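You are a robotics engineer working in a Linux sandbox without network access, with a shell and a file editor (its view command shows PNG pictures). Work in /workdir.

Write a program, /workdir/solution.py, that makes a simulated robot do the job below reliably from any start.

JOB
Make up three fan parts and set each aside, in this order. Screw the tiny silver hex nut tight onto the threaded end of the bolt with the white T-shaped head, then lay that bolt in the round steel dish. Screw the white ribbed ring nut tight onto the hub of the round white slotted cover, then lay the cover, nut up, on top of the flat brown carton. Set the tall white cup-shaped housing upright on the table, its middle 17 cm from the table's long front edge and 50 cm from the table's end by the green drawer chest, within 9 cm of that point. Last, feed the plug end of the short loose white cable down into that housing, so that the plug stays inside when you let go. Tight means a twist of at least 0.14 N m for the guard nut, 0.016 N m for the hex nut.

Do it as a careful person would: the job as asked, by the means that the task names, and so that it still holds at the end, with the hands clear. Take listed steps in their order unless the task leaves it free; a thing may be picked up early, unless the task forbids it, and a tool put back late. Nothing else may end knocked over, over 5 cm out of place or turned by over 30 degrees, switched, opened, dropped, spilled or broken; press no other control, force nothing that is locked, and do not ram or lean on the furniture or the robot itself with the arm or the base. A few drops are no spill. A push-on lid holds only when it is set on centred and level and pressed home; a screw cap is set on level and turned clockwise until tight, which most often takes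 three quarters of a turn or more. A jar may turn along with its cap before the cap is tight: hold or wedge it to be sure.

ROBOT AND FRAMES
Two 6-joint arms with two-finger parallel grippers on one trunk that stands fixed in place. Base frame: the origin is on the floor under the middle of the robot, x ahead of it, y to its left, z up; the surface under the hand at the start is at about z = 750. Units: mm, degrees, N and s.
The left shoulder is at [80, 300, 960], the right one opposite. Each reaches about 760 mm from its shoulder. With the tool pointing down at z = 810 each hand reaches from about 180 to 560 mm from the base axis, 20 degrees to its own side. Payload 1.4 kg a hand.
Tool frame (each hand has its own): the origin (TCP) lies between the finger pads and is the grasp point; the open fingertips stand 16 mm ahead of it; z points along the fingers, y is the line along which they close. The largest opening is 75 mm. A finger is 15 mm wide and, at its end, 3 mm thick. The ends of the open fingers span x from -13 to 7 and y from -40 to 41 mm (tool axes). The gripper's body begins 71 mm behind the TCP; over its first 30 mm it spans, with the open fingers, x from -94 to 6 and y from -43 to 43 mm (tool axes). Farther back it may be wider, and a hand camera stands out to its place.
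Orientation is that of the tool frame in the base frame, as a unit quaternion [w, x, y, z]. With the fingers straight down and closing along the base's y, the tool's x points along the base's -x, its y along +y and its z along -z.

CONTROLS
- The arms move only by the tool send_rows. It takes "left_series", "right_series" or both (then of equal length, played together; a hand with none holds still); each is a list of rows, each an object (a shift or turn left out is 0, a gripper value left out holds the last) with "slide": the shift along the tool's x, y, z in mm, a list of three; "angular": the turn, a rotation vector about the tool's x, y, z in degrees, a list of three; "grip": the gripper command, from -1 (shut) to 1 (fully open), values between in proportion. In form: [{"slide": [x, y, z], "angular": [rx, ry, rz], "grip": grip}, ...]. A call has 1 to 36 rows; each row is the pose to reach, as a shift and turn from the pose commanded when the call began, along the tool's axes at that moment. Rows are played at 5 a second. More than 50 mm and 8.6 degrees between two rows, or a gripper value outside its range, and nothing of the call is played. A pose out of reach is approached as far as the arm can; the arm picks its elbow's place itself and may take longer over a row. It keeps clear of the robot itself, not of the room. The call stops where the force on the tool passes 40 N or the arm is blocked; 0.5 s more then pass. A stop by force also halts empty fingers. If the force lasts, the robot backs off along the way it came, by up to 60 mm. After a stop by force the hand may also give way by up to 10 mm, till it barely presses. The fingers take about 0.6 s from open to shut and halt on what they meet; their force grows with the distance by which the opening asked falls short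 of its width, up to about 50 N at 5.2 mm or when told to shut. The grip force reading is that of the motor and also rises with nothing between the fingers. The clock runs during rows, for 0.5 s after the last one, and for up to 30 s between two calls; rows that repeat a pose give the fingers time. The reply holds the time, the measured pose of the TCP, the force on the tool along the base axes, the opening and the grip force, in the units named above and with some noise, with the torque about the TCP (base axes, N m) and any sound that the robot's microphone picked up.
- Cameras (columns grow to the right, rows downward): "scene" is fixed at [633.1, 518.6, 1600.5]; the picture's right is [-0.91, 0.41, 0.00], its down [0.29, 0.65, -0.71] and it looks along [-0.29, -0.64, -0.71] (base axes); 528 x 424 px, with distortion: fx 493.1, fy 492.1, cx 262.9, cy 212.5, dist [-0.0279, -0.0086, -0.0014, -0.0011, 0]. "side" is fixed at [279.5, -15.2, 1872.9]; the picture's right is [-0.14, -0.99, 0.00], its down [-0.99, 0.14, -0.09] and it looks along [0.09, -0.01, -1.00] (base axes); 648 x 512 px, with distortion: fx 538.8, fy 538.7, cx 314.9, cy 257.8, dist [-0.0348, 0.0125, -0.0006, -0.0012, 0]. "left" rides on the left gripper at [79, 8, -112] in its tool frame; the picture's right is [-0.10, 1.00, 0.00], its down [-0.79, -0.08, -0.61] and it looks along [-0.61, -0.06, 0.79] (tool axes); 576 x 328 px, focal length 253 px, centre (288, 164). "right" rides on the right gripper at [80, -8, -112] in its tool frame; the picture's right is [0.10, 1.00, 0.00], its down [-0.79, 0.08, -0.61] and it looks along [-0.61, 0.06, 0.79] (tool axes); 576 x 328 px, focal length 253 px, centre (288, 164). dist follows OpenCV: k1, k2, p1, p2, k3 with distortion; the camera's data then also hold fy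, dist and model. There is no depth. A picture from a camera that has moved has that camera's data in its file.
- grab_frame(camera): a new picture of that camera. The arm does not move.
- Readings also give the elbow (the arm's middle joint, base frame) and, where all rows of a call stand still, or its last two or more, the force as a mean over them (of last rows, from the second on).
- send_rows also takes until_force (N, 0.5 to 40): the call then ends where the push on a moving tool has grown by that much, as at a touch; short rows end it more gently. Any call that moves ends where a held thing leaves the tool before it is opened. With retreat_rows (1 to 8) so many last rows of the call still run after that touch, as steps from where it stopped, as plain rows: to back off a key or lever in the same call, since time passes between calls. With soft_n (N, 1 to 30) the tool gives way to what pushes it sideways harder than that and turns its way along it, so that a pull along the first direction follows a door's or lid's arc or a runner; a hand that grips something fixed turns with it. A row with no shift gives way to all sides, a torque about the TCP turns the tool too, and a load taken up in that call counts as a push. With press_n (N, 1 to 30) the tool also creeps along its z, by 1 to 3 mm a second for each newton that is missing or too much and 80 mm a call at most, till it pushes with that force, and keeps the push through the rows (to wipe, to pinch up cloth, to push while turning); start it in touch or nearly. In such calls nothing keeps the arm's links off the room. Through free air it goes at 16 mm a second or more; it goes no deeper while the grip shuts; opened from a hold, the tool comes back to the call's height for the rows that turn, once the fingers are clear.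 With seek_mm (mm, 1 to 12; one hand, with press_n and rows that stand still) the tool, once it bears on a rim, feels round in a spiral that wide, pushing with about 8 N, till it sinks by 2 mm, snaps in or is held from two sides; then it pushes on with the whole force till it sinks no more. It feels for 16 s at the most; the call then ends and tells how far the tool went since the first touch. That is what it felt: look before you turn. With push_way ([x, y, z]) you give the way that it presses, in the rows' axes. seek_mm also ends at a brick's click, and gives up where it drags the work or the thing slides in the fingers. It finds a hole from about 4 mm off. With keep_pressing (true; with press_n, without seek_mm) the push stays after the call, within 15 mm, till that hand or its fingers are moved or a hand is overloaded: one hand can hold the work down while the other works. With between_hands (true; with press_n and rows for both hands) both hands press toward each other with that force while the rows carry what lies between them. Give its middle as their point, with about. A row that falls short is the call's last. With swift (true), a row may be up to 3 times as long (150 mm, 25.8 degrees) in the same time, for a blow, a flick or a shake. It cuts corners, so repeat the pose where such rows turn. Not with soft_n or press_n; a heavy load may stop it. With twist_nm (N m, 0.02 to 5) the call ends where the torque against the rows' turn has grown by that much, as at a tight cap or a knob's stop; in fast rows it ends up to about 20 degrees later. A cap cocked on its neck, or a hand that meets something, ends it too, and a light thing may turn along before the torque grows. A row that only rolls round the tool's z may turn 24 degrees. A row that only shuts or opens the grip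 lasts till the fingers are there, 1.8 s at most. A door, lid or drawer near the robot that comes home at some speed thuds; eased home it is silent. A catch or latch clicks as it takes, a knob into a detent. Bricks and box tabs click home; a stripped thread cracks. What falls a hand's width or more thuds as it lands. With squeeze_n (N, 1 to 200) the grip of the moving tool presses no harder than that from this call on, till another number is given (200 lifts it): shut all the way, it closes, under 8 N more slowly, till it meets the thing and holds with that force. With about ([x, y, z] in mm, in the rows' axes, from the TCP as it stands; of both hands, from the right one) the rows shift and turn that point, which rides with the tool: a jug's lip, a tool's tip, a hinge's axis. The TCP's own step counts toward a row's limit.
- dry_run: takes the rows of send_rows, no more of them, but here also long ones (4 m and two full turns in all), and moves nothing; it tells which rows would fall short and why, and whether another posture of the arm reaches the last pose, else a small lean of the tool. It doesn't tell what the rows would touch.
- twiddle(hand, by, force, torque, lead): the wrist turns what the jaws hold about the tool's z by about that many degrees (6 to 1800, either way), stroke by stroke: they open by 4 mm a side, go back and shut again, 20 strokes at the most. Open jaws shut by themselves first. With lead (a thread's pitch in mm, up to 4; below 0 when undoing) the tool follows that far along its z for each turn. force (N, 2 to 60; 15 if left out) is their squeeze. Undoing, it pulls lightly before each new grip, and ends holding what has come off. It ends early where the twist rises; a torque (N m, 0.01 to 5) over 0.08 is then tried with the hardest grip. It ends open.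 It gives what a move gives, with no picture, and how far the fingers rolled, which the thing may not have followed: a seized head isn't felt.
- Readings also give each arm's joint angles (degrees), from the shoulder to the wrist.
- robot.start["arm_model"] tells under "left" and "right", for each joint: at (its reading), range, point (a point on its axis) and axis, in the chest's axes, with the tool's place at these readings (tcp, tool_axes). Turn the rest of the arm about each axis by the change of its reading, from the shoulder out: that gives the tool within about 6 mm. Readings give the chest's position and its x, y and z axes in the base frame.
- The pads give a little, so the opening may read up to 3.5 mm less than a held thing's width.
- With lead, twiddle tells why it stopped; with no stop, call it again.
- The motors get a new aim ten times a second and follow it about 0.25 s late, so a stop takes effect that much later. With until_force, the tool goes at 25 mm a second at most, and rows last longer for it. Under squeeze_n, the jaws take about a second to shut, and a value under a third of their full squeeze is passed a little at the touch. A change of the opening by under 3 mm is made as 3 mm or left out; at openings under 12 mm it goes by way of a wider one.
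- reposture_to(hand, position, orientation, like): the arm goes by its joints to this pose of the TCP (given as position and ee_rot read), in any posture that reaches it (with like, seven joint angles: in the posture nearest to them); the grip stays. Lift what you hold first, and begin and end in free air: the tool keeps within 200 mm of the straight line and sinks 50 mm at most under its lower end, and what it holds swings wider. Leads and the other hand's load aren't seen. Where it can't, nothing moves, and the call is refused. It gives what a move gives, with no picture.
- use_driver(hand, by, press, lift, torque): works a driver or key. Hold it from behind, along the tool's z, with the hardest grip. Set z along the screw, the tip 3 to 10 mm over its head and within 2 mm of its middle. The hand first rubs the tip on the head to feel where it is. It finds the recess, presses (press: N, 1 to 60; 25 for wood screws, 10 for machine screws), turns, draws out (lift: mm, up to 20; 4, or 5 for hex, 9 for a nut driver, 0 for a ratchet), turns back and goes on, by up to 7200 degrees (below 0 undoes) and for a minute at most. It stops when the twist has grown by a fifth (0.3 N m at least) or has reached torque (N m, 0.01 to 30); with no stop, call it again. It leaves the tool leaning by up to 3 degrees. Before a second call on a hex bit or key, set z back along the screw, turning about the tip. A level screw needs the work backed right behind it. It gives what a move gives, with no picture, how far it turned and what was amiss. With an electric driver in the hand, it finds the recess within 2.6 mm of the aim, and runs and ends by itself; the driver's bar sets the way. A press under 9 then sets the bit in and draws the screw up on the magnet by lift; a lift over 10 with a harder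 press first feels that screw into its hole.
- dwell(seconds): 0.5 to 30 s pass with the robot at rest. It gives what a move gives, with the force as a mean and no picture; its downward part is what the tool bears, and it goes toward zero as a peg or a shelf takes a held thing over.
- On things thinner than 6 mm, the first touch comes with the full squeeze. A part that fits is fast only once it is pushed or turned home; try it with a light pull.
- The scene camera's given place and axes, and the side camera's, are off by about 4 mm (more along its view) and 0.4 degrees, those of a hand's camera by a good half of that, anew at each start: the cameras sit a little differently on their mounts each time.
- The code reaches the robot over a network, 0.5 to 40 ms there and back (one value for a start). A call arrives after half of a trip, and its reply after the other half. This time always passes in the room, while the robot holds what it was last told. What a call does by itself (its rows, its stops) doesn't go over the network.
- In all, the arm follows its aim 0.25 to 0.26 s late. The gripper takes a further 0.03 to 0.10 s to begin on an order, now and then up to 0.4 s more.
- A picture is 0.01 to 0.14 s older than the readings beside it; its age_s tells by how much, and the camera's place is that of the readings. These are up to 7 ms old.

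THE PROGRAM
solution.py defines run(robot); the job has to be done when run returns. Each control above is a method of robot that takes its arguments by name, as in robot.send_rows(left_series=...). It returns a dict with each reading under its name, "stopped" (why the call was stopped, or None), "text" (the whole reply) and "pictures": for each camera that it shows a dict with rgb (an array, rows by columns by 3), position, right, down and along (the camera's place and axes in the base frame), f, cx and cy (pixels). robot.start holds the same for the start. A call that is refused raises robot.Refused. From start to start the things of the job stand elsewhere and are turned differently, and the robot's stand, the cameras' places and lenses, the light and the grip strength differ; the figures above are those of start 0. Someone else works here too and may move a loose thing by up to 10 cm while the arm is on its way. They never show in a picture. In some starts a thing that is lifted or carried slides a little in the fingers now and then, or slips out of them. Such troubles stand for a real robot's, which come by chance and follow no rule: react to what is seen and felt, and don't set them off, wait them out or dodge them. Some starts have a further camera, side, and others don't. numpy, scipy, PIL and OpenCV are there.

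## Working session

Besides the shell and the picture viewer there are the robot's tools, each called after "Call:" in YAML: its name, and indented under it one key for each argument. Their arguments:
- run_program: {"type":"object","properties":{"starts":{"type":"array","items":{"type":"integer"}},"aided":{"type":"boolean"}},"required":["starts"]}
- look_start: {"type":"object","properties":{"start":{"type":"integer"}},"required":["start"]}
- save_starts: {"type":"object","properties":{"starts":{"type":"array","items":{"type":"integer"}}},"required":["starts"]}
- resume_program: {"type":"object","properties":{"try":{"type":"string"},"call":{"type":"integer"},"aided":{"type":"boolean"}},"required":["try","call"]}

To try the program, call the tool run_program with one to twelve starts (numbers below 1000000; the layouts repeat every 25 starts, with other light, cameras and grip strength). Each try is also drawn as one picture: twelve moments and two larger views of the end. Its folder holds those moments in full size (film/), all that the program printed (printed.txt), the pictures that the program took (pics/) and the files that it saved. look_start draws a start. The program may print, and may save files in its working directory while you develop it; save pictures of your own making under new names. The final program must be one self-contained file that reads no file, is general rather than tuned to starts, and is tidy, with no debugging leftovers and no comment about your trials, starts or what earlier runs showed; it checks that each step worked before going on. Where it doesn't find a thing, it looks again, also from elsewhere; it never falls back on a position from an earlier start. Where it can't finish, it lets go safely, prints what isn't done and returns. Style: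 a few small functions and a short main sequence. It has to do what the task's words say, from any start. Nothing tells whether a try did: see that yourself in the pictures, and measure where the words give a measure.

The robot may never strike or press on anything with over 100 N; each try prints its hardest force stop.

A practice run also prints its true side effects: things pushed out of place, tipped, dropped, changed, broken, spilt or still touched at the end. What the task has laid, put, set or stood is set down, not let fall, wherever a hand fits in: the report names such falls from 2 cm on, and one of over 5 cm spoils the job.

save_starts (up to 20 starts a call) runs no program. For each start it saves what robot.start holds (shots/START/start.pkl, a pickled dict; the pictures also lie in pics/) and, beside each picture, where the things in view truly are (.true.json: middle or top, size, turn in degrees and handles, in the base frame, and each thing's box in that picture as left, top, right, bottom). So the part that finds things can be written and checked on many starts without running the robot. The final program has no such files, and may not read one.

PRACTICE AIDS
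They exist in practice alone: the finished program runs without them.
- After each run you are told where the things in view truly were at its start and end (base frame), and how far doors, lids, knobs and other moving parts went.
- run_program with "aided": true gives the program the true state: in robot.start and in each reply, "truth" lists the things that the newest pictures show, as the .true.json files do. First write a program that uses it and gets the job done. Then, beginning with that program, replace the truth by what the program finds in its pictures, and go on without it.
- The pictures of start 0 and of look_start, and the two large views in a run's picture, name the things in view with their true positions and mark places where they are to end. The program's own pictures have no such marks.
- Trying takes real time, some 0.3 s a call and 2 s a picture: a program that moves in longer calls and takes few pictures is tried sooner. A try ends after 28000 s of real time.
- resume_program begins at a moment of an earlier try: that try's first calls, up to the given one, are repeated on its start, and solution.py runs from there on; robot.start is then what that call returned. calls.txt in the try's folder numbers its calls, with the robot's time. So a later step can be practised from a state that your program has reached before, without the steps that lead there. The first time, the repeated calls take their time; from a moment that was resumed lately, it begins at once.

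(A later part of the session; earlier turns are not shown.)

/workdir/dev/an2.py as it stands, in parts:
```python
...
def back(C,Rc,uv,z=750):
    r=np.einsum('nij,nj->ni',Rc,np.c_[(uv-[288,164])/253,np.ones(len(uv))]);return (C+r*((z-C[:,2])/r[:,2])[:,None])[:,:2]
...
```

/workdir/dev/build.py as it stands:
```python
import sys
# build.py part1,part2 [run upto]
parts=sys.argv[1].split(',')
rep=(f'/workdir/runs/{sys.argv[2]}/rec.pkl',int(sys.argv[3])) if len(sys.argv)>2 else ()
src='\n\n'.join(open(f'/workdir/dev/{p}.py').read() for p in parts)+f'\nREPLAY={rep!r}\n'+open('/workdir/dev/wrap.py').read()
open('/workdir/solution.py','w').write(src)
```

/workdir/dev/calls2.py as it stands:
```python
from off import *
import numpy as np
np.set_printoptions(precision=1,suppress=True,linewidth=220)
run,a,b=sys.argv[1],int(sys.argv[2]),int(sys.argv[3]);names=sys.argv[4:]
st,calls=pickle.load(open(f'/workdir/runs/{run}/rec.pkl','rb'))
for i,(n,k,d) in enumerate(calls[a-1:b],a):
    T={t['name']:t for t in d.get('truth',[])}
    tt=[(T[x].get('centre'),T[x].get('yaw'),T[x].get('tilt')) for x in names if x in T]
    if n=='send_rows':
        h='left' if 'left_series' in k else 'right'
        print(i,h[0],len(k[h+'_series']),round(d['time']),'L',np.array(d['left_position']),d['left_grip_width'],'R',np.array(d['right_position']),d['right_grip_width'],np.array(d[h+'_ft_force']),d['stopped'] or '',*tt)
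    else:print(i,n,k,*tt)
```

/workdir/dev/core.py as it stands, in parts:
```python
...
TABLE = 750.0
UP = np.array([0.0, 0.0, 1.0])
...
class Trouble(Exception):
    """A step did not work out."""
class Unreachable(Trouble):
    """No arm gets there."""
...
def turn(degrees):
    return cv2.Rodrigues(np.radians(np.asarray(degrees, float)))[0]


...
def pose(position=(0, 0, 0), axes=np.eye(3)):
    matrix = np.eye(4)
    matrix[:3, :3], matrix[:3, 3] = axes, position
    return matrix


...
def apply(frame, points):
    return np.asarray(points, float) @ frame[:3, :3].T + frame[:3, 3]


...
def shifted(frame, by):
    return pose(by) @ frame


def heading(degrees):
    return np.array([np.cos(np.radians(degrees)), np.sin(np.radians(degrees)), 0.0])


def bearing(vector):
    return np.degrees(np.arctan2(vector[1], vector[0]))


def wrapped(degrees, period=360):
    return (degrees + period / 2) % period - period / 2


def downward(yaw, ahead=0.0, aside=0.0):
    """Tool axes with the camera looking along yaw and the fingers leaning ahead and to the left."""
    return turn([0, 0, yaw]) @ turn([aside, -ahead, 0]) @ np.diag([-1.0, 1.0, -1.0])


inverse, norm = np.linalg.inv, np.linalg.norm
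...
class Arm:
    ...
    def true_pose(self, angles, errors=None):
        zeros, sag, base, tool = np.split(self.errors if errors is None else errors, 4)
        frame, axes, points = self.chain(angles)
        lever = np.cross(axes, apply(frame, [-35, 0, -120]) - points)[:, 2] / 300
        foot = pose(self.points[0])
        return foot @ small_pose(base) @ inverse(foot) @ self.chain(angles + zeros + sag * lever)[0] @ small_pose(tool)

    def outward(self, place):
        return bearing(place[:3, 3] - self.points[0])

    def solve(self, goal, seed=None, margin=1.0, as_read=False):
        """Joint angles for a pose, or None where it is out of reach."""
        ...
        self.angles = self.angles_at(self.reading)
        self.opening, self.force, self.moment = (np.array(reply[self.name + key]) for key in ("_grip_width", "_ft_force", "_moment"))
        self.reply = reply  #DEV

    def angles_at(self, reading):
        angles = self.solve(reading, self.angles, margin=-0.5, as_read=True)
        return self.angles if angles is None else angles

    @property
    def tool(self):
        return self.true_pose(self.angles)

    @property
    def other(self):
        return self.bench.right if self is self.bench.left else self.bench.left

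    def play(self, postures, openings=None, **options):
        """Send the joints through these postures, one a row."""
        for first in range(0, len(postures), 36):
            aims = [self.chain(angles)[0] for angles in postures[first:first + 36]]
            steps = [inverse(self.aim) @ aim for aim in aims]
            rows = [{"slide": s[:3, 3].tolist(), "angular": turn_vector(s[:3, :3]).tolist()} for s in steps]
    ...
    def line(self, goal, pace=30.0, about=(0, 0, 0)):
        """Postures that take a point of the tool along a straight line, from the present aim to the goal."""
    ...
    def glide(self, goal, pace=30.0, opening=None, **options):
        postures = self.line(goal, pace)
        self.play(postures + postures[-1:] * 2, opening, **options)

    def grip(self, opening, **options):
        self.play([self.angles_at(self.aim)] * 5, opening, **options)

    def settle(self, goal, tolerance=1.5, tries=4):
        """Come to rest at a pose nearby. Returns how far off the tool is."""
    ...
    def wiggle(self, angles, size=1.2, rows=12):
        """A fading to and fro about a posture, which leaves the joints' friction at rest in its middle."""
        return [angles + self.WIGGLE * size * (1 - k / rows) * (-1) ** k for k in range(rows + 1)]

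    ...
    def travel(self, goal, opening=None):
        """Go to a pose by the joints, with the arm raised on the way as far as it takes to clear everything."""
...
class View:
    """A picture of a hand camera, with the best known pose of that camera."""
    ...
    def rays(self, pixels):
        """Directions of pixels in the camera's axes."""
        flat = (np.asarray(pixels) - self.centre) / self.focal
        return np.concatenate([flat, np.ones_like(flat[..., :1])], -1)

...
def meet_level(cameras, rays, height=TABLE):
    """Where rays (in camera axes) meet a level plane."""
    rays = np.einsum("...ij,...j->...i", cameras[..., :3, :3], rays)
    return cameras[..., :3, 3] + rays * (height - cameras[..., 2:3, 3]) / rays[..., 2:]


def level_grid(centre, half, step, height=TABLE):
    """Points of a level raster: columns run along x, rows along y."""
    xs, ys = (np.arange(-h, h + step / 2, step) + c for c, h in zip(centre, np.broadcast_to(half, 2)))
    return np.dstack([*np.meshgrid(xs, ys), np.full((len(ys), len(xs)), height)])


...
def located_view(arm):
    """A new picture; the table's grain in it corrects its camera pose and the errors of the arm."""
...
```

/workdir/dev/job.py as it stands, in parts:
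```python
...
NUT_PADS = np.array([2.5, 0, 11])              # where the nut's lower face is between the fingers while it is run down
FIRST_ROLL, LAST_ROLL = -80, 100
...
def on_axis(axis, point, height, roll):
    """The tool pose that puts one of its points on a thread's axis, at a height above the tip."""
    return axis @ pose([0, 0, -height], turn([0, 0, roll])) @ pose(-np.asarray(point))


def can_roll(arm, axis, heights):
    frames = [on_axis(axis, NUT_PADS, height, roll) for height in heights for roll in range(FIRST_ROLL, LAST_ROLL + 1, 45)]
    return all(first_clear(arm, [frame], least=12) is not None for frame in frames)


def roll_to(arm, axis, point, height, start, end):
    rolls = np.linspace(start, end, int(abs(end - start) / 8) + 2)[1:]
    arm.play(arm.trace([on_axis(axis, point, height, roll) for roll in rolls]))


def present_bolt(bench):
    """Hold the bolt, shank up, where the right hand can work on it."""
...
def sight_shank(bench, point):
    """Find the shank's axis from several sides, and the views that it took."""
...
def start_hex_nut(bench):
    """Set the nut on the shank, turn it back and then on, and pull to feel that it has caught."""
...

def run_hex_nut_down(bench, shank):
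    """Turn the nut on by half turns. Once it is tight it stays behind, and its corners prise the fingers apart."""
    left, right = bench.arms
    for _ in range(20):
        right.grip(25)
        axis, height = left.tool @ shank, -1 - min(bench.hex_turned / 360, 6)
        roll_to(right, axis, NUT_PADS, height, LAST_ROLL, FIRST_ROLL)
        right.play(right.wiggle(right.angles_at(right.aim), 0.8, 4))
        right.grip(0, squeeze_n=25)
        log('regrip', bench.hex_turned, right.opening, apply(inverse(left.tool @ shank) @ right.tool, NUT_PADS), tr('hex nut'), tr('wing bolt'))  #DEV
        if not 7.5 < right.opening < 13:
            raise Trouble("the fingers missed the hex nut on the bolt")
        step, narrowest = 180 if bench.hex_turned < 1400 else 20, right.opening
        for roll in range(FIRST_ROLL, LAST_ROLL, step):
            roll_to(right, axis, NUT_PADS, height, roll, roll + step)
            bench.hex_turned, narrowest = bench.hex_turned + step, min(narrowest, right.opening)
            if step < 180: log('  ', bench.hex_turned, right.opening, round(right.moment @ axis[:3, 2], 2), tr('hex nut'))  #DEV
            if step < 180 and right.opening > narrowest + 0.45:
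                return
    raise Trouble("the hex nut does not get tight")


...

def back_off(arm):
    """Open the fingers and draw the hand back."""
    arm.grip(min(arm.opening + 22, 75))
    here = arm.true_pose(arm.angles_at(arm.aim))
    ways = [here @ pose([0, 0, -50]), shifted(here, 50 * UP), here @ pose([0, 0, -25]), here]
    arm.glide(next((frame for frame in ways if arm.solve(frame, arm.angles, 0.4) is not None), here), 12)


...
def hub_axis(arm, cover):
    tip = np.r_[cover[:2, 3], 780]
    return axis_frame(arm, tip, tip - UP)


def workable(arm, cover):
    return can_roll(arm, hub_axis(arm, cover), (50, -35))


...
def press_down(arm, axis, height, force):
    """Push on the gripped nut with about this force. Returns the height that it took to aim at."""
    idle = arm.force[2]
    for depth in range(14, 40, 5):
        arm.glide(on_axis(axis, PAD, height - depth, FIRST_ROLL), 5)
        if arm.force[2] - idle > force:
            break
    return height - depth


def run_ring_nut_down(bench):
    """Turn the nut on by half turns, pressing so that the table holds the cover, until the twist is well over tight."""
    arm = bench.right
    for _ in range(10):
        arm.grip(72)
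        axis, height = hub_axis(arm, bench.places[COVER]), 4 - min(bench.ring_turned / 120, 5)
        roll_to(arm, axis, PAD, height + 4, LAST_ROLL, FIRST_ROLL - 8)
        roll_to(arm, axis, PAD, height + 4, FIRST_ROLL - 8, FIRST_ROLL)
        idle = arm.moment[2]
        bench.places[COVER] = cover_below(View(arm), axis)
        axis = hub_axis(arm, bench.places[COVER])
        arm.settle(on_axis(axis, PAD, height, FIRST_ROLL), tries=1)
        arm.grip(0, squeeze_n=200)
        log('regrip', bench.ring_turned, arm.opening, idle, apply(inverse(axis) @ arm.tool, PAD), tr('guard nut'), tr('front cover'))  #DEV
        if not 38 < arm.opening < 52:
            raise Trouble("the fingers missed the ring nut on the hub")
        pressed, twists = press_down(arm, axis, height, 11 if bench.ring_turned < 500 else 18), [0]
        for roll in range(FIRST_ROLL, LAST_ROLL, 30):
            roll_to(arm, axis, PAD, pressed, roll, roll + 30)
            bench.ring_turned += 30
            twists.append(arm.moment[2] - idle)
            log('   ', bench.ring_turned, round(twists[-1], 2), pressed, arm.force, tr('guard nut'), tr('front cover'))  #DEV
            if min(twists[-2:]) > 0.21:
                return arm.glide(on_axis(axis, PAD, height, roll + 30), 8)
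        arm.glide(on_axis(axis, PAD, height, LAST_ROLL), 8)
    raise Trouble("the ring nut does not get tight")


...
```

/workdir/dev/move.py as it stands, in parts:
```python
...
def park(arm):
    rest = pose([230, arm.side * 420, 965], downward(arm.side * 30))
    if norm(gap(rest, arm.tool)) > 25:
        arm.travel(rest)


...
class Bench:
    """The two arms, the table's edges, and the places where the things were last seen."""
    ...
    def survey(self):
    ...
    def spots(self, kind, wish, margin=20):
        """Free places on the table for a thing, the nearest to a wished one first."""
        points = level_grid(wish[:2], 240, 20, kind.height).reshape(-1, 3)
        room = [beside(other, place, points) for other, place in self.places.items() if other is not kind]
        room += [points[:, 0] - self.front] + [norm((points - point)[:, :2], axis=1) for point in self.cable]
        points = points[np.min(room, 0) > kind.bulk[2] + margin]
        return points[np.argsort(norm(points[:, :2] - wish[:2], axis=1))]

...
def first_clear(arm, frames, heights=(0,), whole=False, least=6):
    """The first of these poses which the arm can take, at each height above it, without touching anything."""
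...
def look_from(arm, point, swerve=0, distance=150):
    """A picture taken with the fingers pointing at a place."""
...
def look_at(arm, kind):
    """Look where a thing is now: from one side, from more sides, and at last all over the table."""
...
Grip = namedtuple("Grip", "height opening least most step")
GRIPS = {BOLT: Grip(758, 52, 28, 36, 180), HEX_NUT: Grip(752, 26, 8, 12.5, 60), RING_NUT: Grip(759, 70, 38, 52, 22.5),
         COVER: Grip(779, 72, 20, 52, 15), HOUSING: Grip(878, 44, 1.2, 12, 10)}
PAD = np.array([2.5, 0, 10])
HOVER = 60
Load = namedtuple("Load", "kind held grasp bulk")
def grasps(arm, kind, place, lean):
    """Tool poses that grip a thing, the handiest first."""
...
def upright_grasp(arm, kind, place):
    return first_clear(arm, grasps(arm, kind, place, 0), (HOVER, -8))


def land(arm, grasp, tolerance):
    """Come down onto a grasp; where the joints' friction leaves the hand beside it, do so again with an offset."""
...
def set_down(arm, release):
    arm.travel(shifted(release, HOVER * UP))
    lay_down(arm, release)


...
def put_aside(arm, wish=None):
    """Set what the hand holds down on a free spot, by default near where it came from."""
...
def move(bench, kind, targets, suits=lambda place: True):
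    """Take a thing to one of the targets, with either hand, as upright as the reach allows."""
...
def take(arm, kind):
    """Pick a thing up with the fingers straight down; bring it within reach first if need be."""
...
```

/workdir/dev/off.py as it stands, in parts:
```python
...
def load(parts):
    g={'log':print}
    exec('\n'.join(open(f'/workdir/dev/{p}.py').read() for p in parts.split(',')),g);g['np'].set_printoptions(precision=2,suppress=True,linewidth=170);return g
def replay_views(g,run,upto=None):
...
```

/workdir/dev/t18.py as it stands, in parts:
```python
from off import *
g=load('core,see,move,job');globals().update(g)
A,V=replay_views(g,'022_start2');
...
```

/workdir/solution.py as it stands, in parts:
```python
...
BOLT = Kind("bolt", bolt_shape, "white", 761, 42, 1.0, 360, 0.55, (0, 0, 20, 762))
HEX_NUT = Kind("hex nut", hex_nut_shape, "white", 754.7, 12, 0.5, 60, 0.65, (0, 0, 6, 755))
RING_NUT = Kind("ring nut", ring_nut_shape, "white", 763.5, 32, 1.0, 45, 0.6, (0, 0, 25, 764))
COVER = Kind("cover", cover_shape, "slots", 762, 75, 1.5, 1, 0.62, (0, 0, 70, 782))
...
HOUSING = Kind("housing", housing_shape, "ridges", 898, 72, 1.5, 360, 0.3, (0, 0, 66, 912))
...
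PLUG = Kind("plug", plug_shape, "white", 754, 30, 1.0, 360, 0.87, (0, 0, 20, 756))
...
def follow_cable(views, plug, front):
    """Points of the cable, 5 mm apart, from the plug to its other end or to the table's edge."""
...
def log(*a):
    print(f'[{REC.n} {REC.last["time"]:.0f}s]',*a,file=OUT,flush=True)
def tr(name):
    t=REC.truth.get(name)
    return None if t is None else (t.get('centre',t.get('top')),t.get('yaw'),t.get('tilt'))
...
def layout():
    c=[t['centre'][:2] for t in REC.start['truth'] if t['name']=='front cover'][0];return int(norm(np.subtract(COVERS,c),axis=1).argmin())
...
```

```bash
cd /workdir/dev
cat > t19.py <<'E'
from off import *
g=load('core,see,move,job');globals().update(g)
A,V=replay_views(g,'023_start2',3);R=A['right'];print(R.limits)
for p in((300,-50),(360,-100),(360,50),(510,-100),(510,50),(560,50)):
    print(p)
    for lean in(25,35,45,55,65):
        print('  ',lean,[''.join('x' if R.solve(pose([*p,z],downward(R.outward(pose([*p,z])),lean)@turn([0,0,r]))) is not None else '.' for z in range(860,1140,20)) for r in(90,-90)])
E
python3 t19.py; python3 pics.py 023_start2:-10 023_start12:-4 cols=4 zoom=0.65 g=0.8
```

```text
[[-148.  173.]
 [ -88.  118.]
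 [   2.  175.]
 [ -88.   88.]
 [   2.  178.]
 [-118.  118.]]
(300, -50)
   25 ['xxxxxxxxxxxxxx', 'xxxxxxxxxxxxxx']
   35 ['xxxxxxxxxxxxxx', 'xxxxxxxxxxxxxx']
   45 ['xxxxxxxxxxxxxx', 'xxxxxxxxxxxxxx']
   55 ['xxxxxxxxxxxxxx', 'xxxxxxxxxxxxxx']
   65 ['xxxxxxxxxxxxxx', 'xxxxxxxxxxxxxx']
(360, -100)
   25 ['xxxxxxxxxxxxxx', 'xxxxxxxxxxxxxx']
   35 ['xxxxxxxxxxxxxx', 'xxxxxxxxxxxxxx']
   45 ['xxxxxxxxxxxxxx', 'xxxxxxxxxxxxxx']
   55 ['xxxxxxxxxxxxxx', 'xxxxxxxxxxxxxx']
   65 ['xxxxxxxxxxxxxx', 'xxxxxxxxxxxxxx']
(360, 50)
   25 ['xxxxxxxxxxxxx.', 'xxxxxxxxxxxx..']
   35 ['xxxxxxxxxxxxxx', 'xxxxxxxxxxxxxx']
   45 ['xxxxxxxxxxxxxx', 'xxxxxxxxxxxxxx']
   55 ['xxxxxxxxxxxxxx', 'xxxxxxxxxxxxxx']
   65 ['xxxxxxxxxxxxxx', 'xxxxxxxxxxxxxx']
(510, -100)
   25 ['xxxxxxxxxxxx..', 'xxxxxxxxxxx...']
   35 ['xxxxxxxxxxxxxx', 'xxxxxxxxxxxxxx']
   45 ['xxxxxxxxxxxxxx', 'xxxxxxxxxxxxxx']
   55 ['xxxxxxxxxxxxxx', 'xxxxxxxxxxxxxx']
   65 ['xxxxxxxxxxxxxx', 'xxxxxxxxxxxxxx']
(510, 50)
   25 ['xxxxxx........', 'xxxxxx........']
   35 ['xxxxxxxxxx....', 'xxxxxxxxxx....']
   45 ['xxxxxxxxxxxxx.', 'xxxxxxxxxxxxx.']
   55 ['xxxxxxxxxxxxxx', 'xxxxxxxxxxxxxx']
   65 ['xxxxxxxxxxxxxx', 'xxxxxxxxxxxxxx']
(560, 50)
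   25 ['x.............', '..............']
   35 ['xxxxxxx.......', 'xxxxxx........']
   45 ['xxxxxxxxxxx...', 'xxxxxxxxxxx...']
   55 ['xxxxxxxxxxxxxx', 'xxxxxxxxxxxxxx']
   65 ['xxxxxxxxxxxxxx', 'xxxxxxxxxxxxxx']
```

View /workdir/v/a.png

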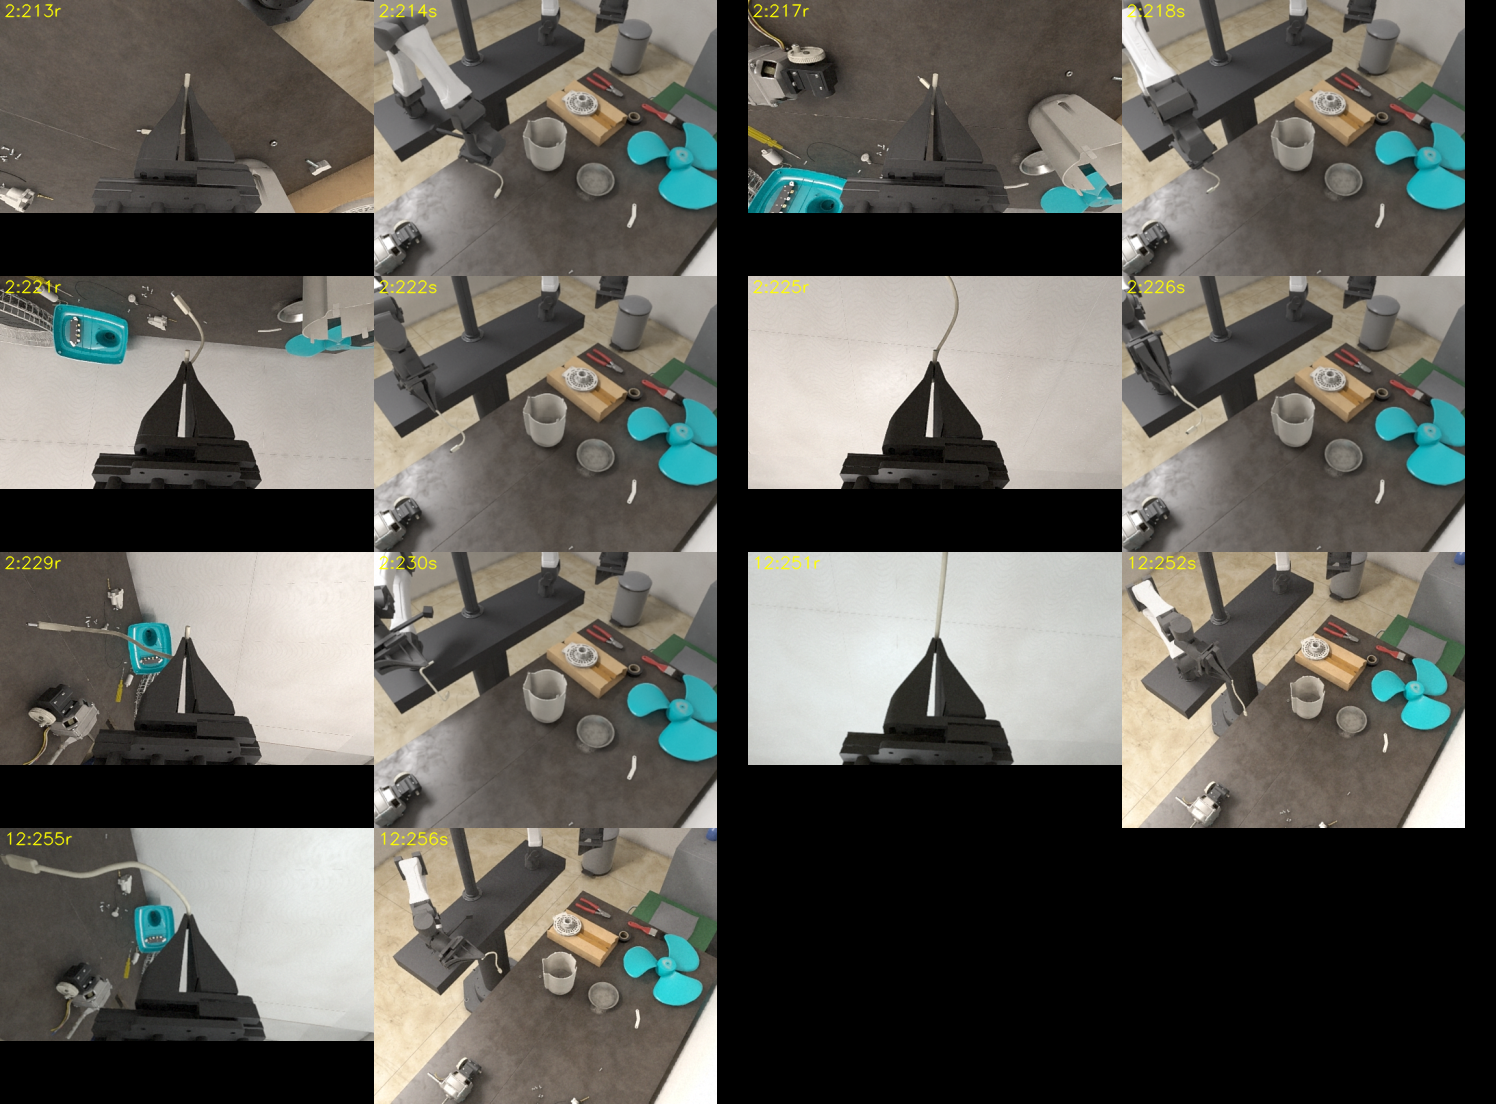

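```bash
cd /workdir/dev; python3 - <<'E'
s=open('job.py').read()
a=s.index('def run_hex_nut_down'); b=s.index('def back_off')
s=s[:a]+'''def turn_hex_nut(bench, shank):
    """Give the nut half a turn. A tight nut stays behind, and its corners prise the fingers apart: returns if it did."""
    left, right = bench.arms
    right.grip(28)
    axis, height = left.tool @ shank, -1 - min(bench.hex_turned / 360, 6)
    raised = right.line(on_axis(axis, NUT_PADS, 20, LAST_ROLL), 12)
    right.play(raised)
    roll_to(right, axis, NUT_PADS, 20, LAST_ROLL, FIRST_ROLL)
    right.settle(on_axis(axis, NUT_PADS, 12, FIRST_ROLL), 2, 2)
    if bench.hex_turned % 720 == 0: View(right)  #DEV
    lowered = right.line(on_axis(axis, NUT_PADS, height, FIRST_ROLL), 5)
    right.play(lowered + right.wiggle(lowered[-1], 0.8, 4))
    right.grip(0, squeeze_n=25)
    log('regrip', bench.hex_turned, right.opening, apply(inverse(left.tool @ shank) @ right.tool, NUT_PADS), tr('hex nut'), tr('wing bolt'))  #DEV
    if not 7.5 < right.opening < 13:
        raise Trouble("the fingers missed the hex nut on the bolt")
    step, narrowest = 180 if bench.hex_turned < 1600 else 15, right.opening
    for roll in range(FIRST_ROLL, LAST_ROLL, step):
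        roll_to(right, axis, NUT_PADS, height, roll, roll + step, 6)
        bench.hex_turned, narrowest = bench.hex_turned + step, min(narrowest, right.opening)
        if step < 180: log('    ', bench.hex_turned, right.opening, round(right.moment @ axis[:3, 2], 2), tr('hex nut'))  #DEV
        if step < 180 and right.opening > narrowest + 0.5:
            return True
    return False


def fit_hex_nut(bench):
    left, right = bench.arms
    take(left, BOLT)
    if bench.hex_turned is None:
        take(right, HEX_NUT)
    park(right)
    present_bolt(bench)
    shank = start_hex_nut(bench) if bench.hex_turned is None else sight_shank(bench, NUT_PADS)[0]
    for _ in range(20):
        if turn_hex_nut(bench, shank) and turn_hex_nut(bench, shank):
            back_off(right)
            log('done', tr('hex nut'), tr('wing bolt'))  #DEV
            return
    raise Trouble("the hex nut does not get tight")


'''+s[b:]
s=s.replace('''    raised = right.line(on_axis(axis, NUT_PADS, 20, LAST_ROLL), 12)
    right.play(raised)
    roll_to(right, axis, NUT_PADS, 20, LAST_ROLL, FIRST_ROLL)
''','''    roll = roll_about(right, axis)
    right.play(right.line(on_axis(axis, NUT_PADS, 20, roll), 12))
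    roll_to(right, axis, NUT_PADS, 20, roll, FIRST_ROLL)
''')
s=s.replace('''def roll_to(arm, axis, point, height, start, end):
    rolls = np.linspace(start, end, int(abs(end - start) / 8) + 2)[1:]''','''def roll_about(arm, axis):
    return bearing(axis[:3, :3].T @ arm.aimed[:3, 0])


def roll_to(arm, axis, point, height, start, end, pace=8):
    rolls = np.linspace(start, end, int(abs(end - start) / pace) + 2)[1:]''')
s=s.replace("here = arm.true_pose(arm.angles_at(arm.aim))","here = arm.aimed")
s=s.replace("for depth in range(14, 40, 5):","for depth in range(14, 50, 5):")
s=s.replace("return can_roll(arm, hub_axis(arm, cover), (50, -35))","return can_roll(arm, hub_axis(arm, cover), (50, 0)) and can_roll(arm, hub_axis(arm, cover), (-52,), -99)")
s=s.replace('''def can_roll(arm, axis, heights):''','''def can_roll(arm, axis, heights, least=12):''').replace("first_clear(arm, [frame], least=12) is not None for frame in frames)","first_clear(arm, [frame], least=least) is not None for frame in frames)")
s=s.replace("if min(twists[-2:]) > 0.21:","if bench.ring_turned > 640 and min(twists[-2:]) > 0.2:")
s+='''

CABLE_DROP = 190  # the most that the plug hangs below the fingers


def look_along_cable(arm):
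    bench = arm.bench
    plug = look_at(arm, PLUG)
    views = [view for swerve in (0, -50) for view in look_from(arm, apply(plug, [80, 0, 0]), swerve, 200)]
    bench.cable = follow_cable(views, plug, bench.front) if views else np.zeros((0, 3))
    log('cable', len(bench.cable), bench.cable[-1:])  #DEV
    return np.vstack([apply(plug, [[0, 0, -2], [5, 0, -2], [10, 0, -2]]), bench.cable])


def cable_grasps(arm, points, picks):
    """Poses that grip the cable at one of these points of it, each with the cable's own pose there."""
    for lean, pick in product((0, 12, 24), picks):
        place = pose(points[pick] + UP, turn([0, 0, bearing(points[min(pick + 2, len(points) - 1)] - points[max(pick - 2, 0)])]))
        yaw = wrapped(bearing(place[:3, 0]) - arm.outward(place), 180) + arm.outward(place)
        for way in (yaw, yaw + 180):
            grasp = pose(place[:3, 3], downward(way, lean)) @ pose(-PAD)
            if first_clear(arm, [grasp], (HOVER, -8)) is not None:
                yield grasp, place


def grip_cable(arm, grasp, place):
    arm.travel(shifted(grasp, HOVER * UP), 32)
    located_view(arm)
    land(arm, grasp, 4)
    arm.grip(0, squeeze_n=200)
    log('holding cable', arm.opening)  #DEV
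    if not GRIPS[PLUG].least < arm.opening < GRIPS[PLUG].most:
        raise Trouble("the fingers missed the cable")
    arm.load = Load(PLUG, inverse(arm.tool) @ place, arm.tool, np.zeros((1, 4)))
    del arm.bench.places[PLUG]
    arm.glide(shifted(grasp, HOVER * UP), 12)


def lay_cable_out(arm, points):
    """Draw the cable, by its plug end, onto the open table."""
    middle = np.array([arm.bench.front + 135, arm.bench.end - 790, TABLE + 3])
    for grasp, place in cable_grasps(arm, points, range(0, min(len(points), 16), 3)):
        frames = (pose(middle - 80 * heading(way), turn([0, 0, way])) @ inverse(place) @ grasp for way in (90, -90, 60, -60, 0))
        release = first_clear(arm, frames, (HOVER, -8))
        if release is not None:
            grip_cable(arm, grasp, place)
            return set_down(arm, release)
    raise Unreachable("the cable is out of reach")


def take_cable(arm):
    """Grip the cable near its bare end."""
    for _ in range(3):
        points = look_along_cable(arm)
        for grasp, place in cable_grasps(arm, points, [len(points) - 6]) if len(points) > 34 else ():
            return grip_cable(arm, grasp, place)
        lay_cable_out(arm, points)
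    raise Trouble("the cable's end is not to be reached")


def plug_offset(arm, axes, stations):
    """How far the hanging plug is beside the fingers. It is what stays white while the table passes behind it."""
    shades = []
    for station in stations:
        arm.glide(pose(station, axes), 15)
        arm.grip(0)
        view = View(arm)
        shades.append(view.layers["white"] * view.clear)
    grid = level_grid(arm.tool[:2, 3], 110, 1.5, arm.tool[2, 3] - 150)
    count, labels, stats, _ = cv2.connectedComponentsWithStats(np.uint8(cv2.dilate(np.min(shades, 0), np.ones((3, 3))) > 0.25))
    rows, columns = np.nonzero(labels == 1 + stats[1:, cv2.CC_STAT_AREA].argmax()) if count > 1 else ([], [])
    if len(rows) < 150:
        raise Trouble("the plug is not to be seen below the hand")
    lowest = (columns * np.sign(view.camera[2, 0])).argmin()
    tip = meet_level(view.camera, view.rays([columns[lowest], rows[lowest]]), arm.tool[2, 3] - 145)
    log('plug tip', len(rows), (columns[lowest], rows[lowest]), tip, arm.tool[:3, 3], tr('cable plug'))  #DEV
    return (tip - arm.tool[:3, 3]) * [1, 1, 0]


def feed_cable(bench):
    arm = bench.right
    park(bench.left)
    take_cable(arm)
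    top = np.r_[bench.places[HOUSING][:2, 3], HOUSING.bulk[3] + CABLE_DROP]
    beside_top = np.array([bench.front + 110, bench.end - 790, top[2]])
    roll = turn([0, 0, np.copysign(90, arm.angles[5])])
    leans = (downward(arm.outward(pose(top)), lean) @ roll for lean in range(28, 66, 6))
    axes = next(axes for axes in leans if arm.solve(pose(top + 50 * heading(arm.outward(pose(top))), axes)) is not None)
    arm.travel(pose(arm.tool[:3, 3] + 110 * UP, arm.tool[:3, :3]))
    arm.travel(pose(beside_top, axes))
    offset = plug_offset(arm, axes, beside_top + [[0, 0, 0], [-40, 40, 0], [0, 90, 0]])
    arm.glide(pose(top - offset, axes), 12)
    arm.grip(0)
    View(arm); arm.robot.grab_frame(camera='scene'); log('over', top, tr('cable plug'), tr('motor cowl'))  #DEV
    arm.glide(pose(top - offset - 110 * UP, axes), 6)
    View(arm); log('in', tr('cable plug'))  #DEV
    lows = (pose(np.r_[(top - offset / 4)[:2], z], axes) for z in range(885, 940, 10))
    arm.glide(first_clear(arm, lows), 6)
    View(arm); log('low', arm.tool[:3, 3], arm.opening, tr('cable plug'))  #DEV
    arm.grip(30)
    arm.load = None
    arm.glide(pose(top - 100 * UP, axes), 10)
    View(arm); log('free', tr('cable plug'), tr('white cable'))  #DEV
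    arm.glide(pose(top - 30 * UP, axes), 10)
    View(arm); arm.robot.grab_frame(camera='scene')  #DEV
    park(arm)


# ---------------------------------------------------------------- the job

def recover(bench):
    """After a mishap: note where a dropped thing may lie, set down what is still held and draw the hands back."""
    for arm in (bench.right, bench.left):
        if arm.load and arm.opening < GRIPS[arm.load.kind].least:
            kind, arm.load = arm.load.kind, None
            bench.places[kind] = pose(np.r_[arm.tool[:2, 3], kind.height])
        if not arm.load:
            back_off(arm)
    for arm in sorted((bench.right, bench.left), key=lambda arm: arm.load is not None):
        put_aside(arm)
        park(arm)


def attempt(bench, step, tries=4):
    for _ in range(tries):
        try:
            step(bench)
            return True
        except (Trouble, bench.robot.Refused) as trouble:
            print(f"{step.__name__}: {trouble}")
            log('TROUBLE', step.__name__, trouble)  #DEV
        for _ in range(3):
            try:
                recover(bench)
                break
            except (Trouble, bench.robot.Refused) as trouble:
                print(f"recover: {trouble}")
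                log('TROUBLE recover', trouble)  #DEV
    return False
'''
open('job.py','w').write(s)
s=open('core.py').read()
s=s.replace('''    @property
    def other(self):''','''    @property
    def aimed(self):
        return self.true_pose(self.angles_at(self.aim))

    @property
    def other(self):''')
open('core.py','w').write(s)
s=open('move.py').read()
s=s.replace("HOUSING: Grip(878, 44, 1.2, 12, 10)}","HOUSING: Grip(878, 44, 1.0, 12, 10), PLUG: Grip(753, 32, 1.0, 14, 180)}")
s=s.replace('''    return first_clear(arm, grasps(arm, kind, place, 0), (HOVER, -8))''','''    """A grasp with the fingers straight down; a bolt's shank points away from the camera."""
    frames = (frame for frame in grasps(arm, kind, place, 0) if kind is not BOLT or frame[:3, 0] @ place[:3, 0] < 0)
    return first_clear(arm, frames, (HOVER, -8))''')
open('move.py','w').write(s)
E
cat > x2.py <<'E'
def run(robot):
    b=Bench(robot);b.survey();n=layout();log('layout',n)
    if n in(0,14,19,4):
        if attempt(b,fit_hex_nut,2):attempt(b,lay_bolt_in_dish,2)
        log(tr('hex nut'),tr('wing bolt'),tr('steel screw dish'))
    else:
        if COVER in b.places and norm(b.places[COVER][:2,3]-[b.front+170,b.end-500])<400:attempt(b,lay_cover_on_carton,2)
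        move(b,RING_NUT,b.spots(RING_NUT,np.array([b.front+50,b.end-400]))[:12:4])
        if attempt(b,stand_housing,2):attempt(b,feed_cable,2)
E
python3 build.py core,see,move,job,x2; python3 -c "import ast;ast.parse(open('/workdir/solution.py').read())"
cat > lint.py <<'E'
"undefined names in solution.py"
import symtable,builtins,sys
src=open('/workdir/solution.py').read();top=symtable.symtable(src,'s','exec')
defined={s.get_name() for s in top.get_symbols() if s.is_assigned() or s.is_imported() or s.is_namespace()}|set(dir(builtins));used=set()
def walk(t):
    for s in t.get_symbols():
        if s.is_referenced() and (s.is_global() or t is top):
            used.add(s.get_name())
            if s.get_name() not in defined:print('undefined',s.get_name(),'in',t.get_name())
        if t is not top and t.get_type()=='function' and s.is_local() and not s.is_referenced() and not s.is_parameter() and s.get_name()!='_' and not any(s.get_name() in [f for f in c.get_frees()] for c in t.get_children() if c.get_type()=='function'):print('unused local',s.get_name(),'in',t.get_name())
    for c in t.get_children():walk(c)
walk(top);print('unused:',sorted(defined-used-set(dir(builtins))))
E
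python3 lint.py
```

```text
unused local errors in cameras
unused local grid in plug_offset
unused local k in call
unused: ['fit_ring_nut', 'os', 'time', 'zlib']
```

```bash
cd /workdir/dev; python3 - <<'E'
s=open('job.py').read()
s=s.replace("    grid = level_grid(arm.tool[:2, 3], 110, 1.5, arm.tool[2, 3] - 150)\n","")
s=s.replace('''    for lean, pick in product((0, 12, 24), picks):
        place = pose(points[pick] + UP, turn([0, 0, bearing(points[min(pick + 2, len(points) - 1)] - points[max(pick - 2, 0)])]))
        yaw = wrapped(bearing(place[:3, 0]) - arm.outward(place), 180) + arm.outward(place)
        for way in (yaw, yaw + 180):
            grasp = pose(place[:3, 3], downward(way, lean)) @ pose(-PAD)
            if first_clear(arm, [grasp], (HOVER, -8)) is not None:
                yield grasp, place
''','''    for pick, about, lean in product(picks, (180, 0), (0, 12, 24)):
        yaw = bearing(points[min(pick + 2, len(points) - 1)] - points[max(pick - 2, 0)])
        place = pose(points[pick] + UP, turn([0, 0, yaw]))
        grasp = pose(place[:3, 3], downward(yaw + about, lean)) @ pose(-PAD)
        if first_clear(arm, [grasp], (HOVER, -8)) is not None:
            yield grasp, place
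''')
open('job.py','w').write(s)
E
python3 build.py core,see,move,job,x2; python3 lint.py
```

```text
unused local errors in cameras
unused local k in call
unused: ['fit_ring_nut', 'os', 'time', 'zlib']
```

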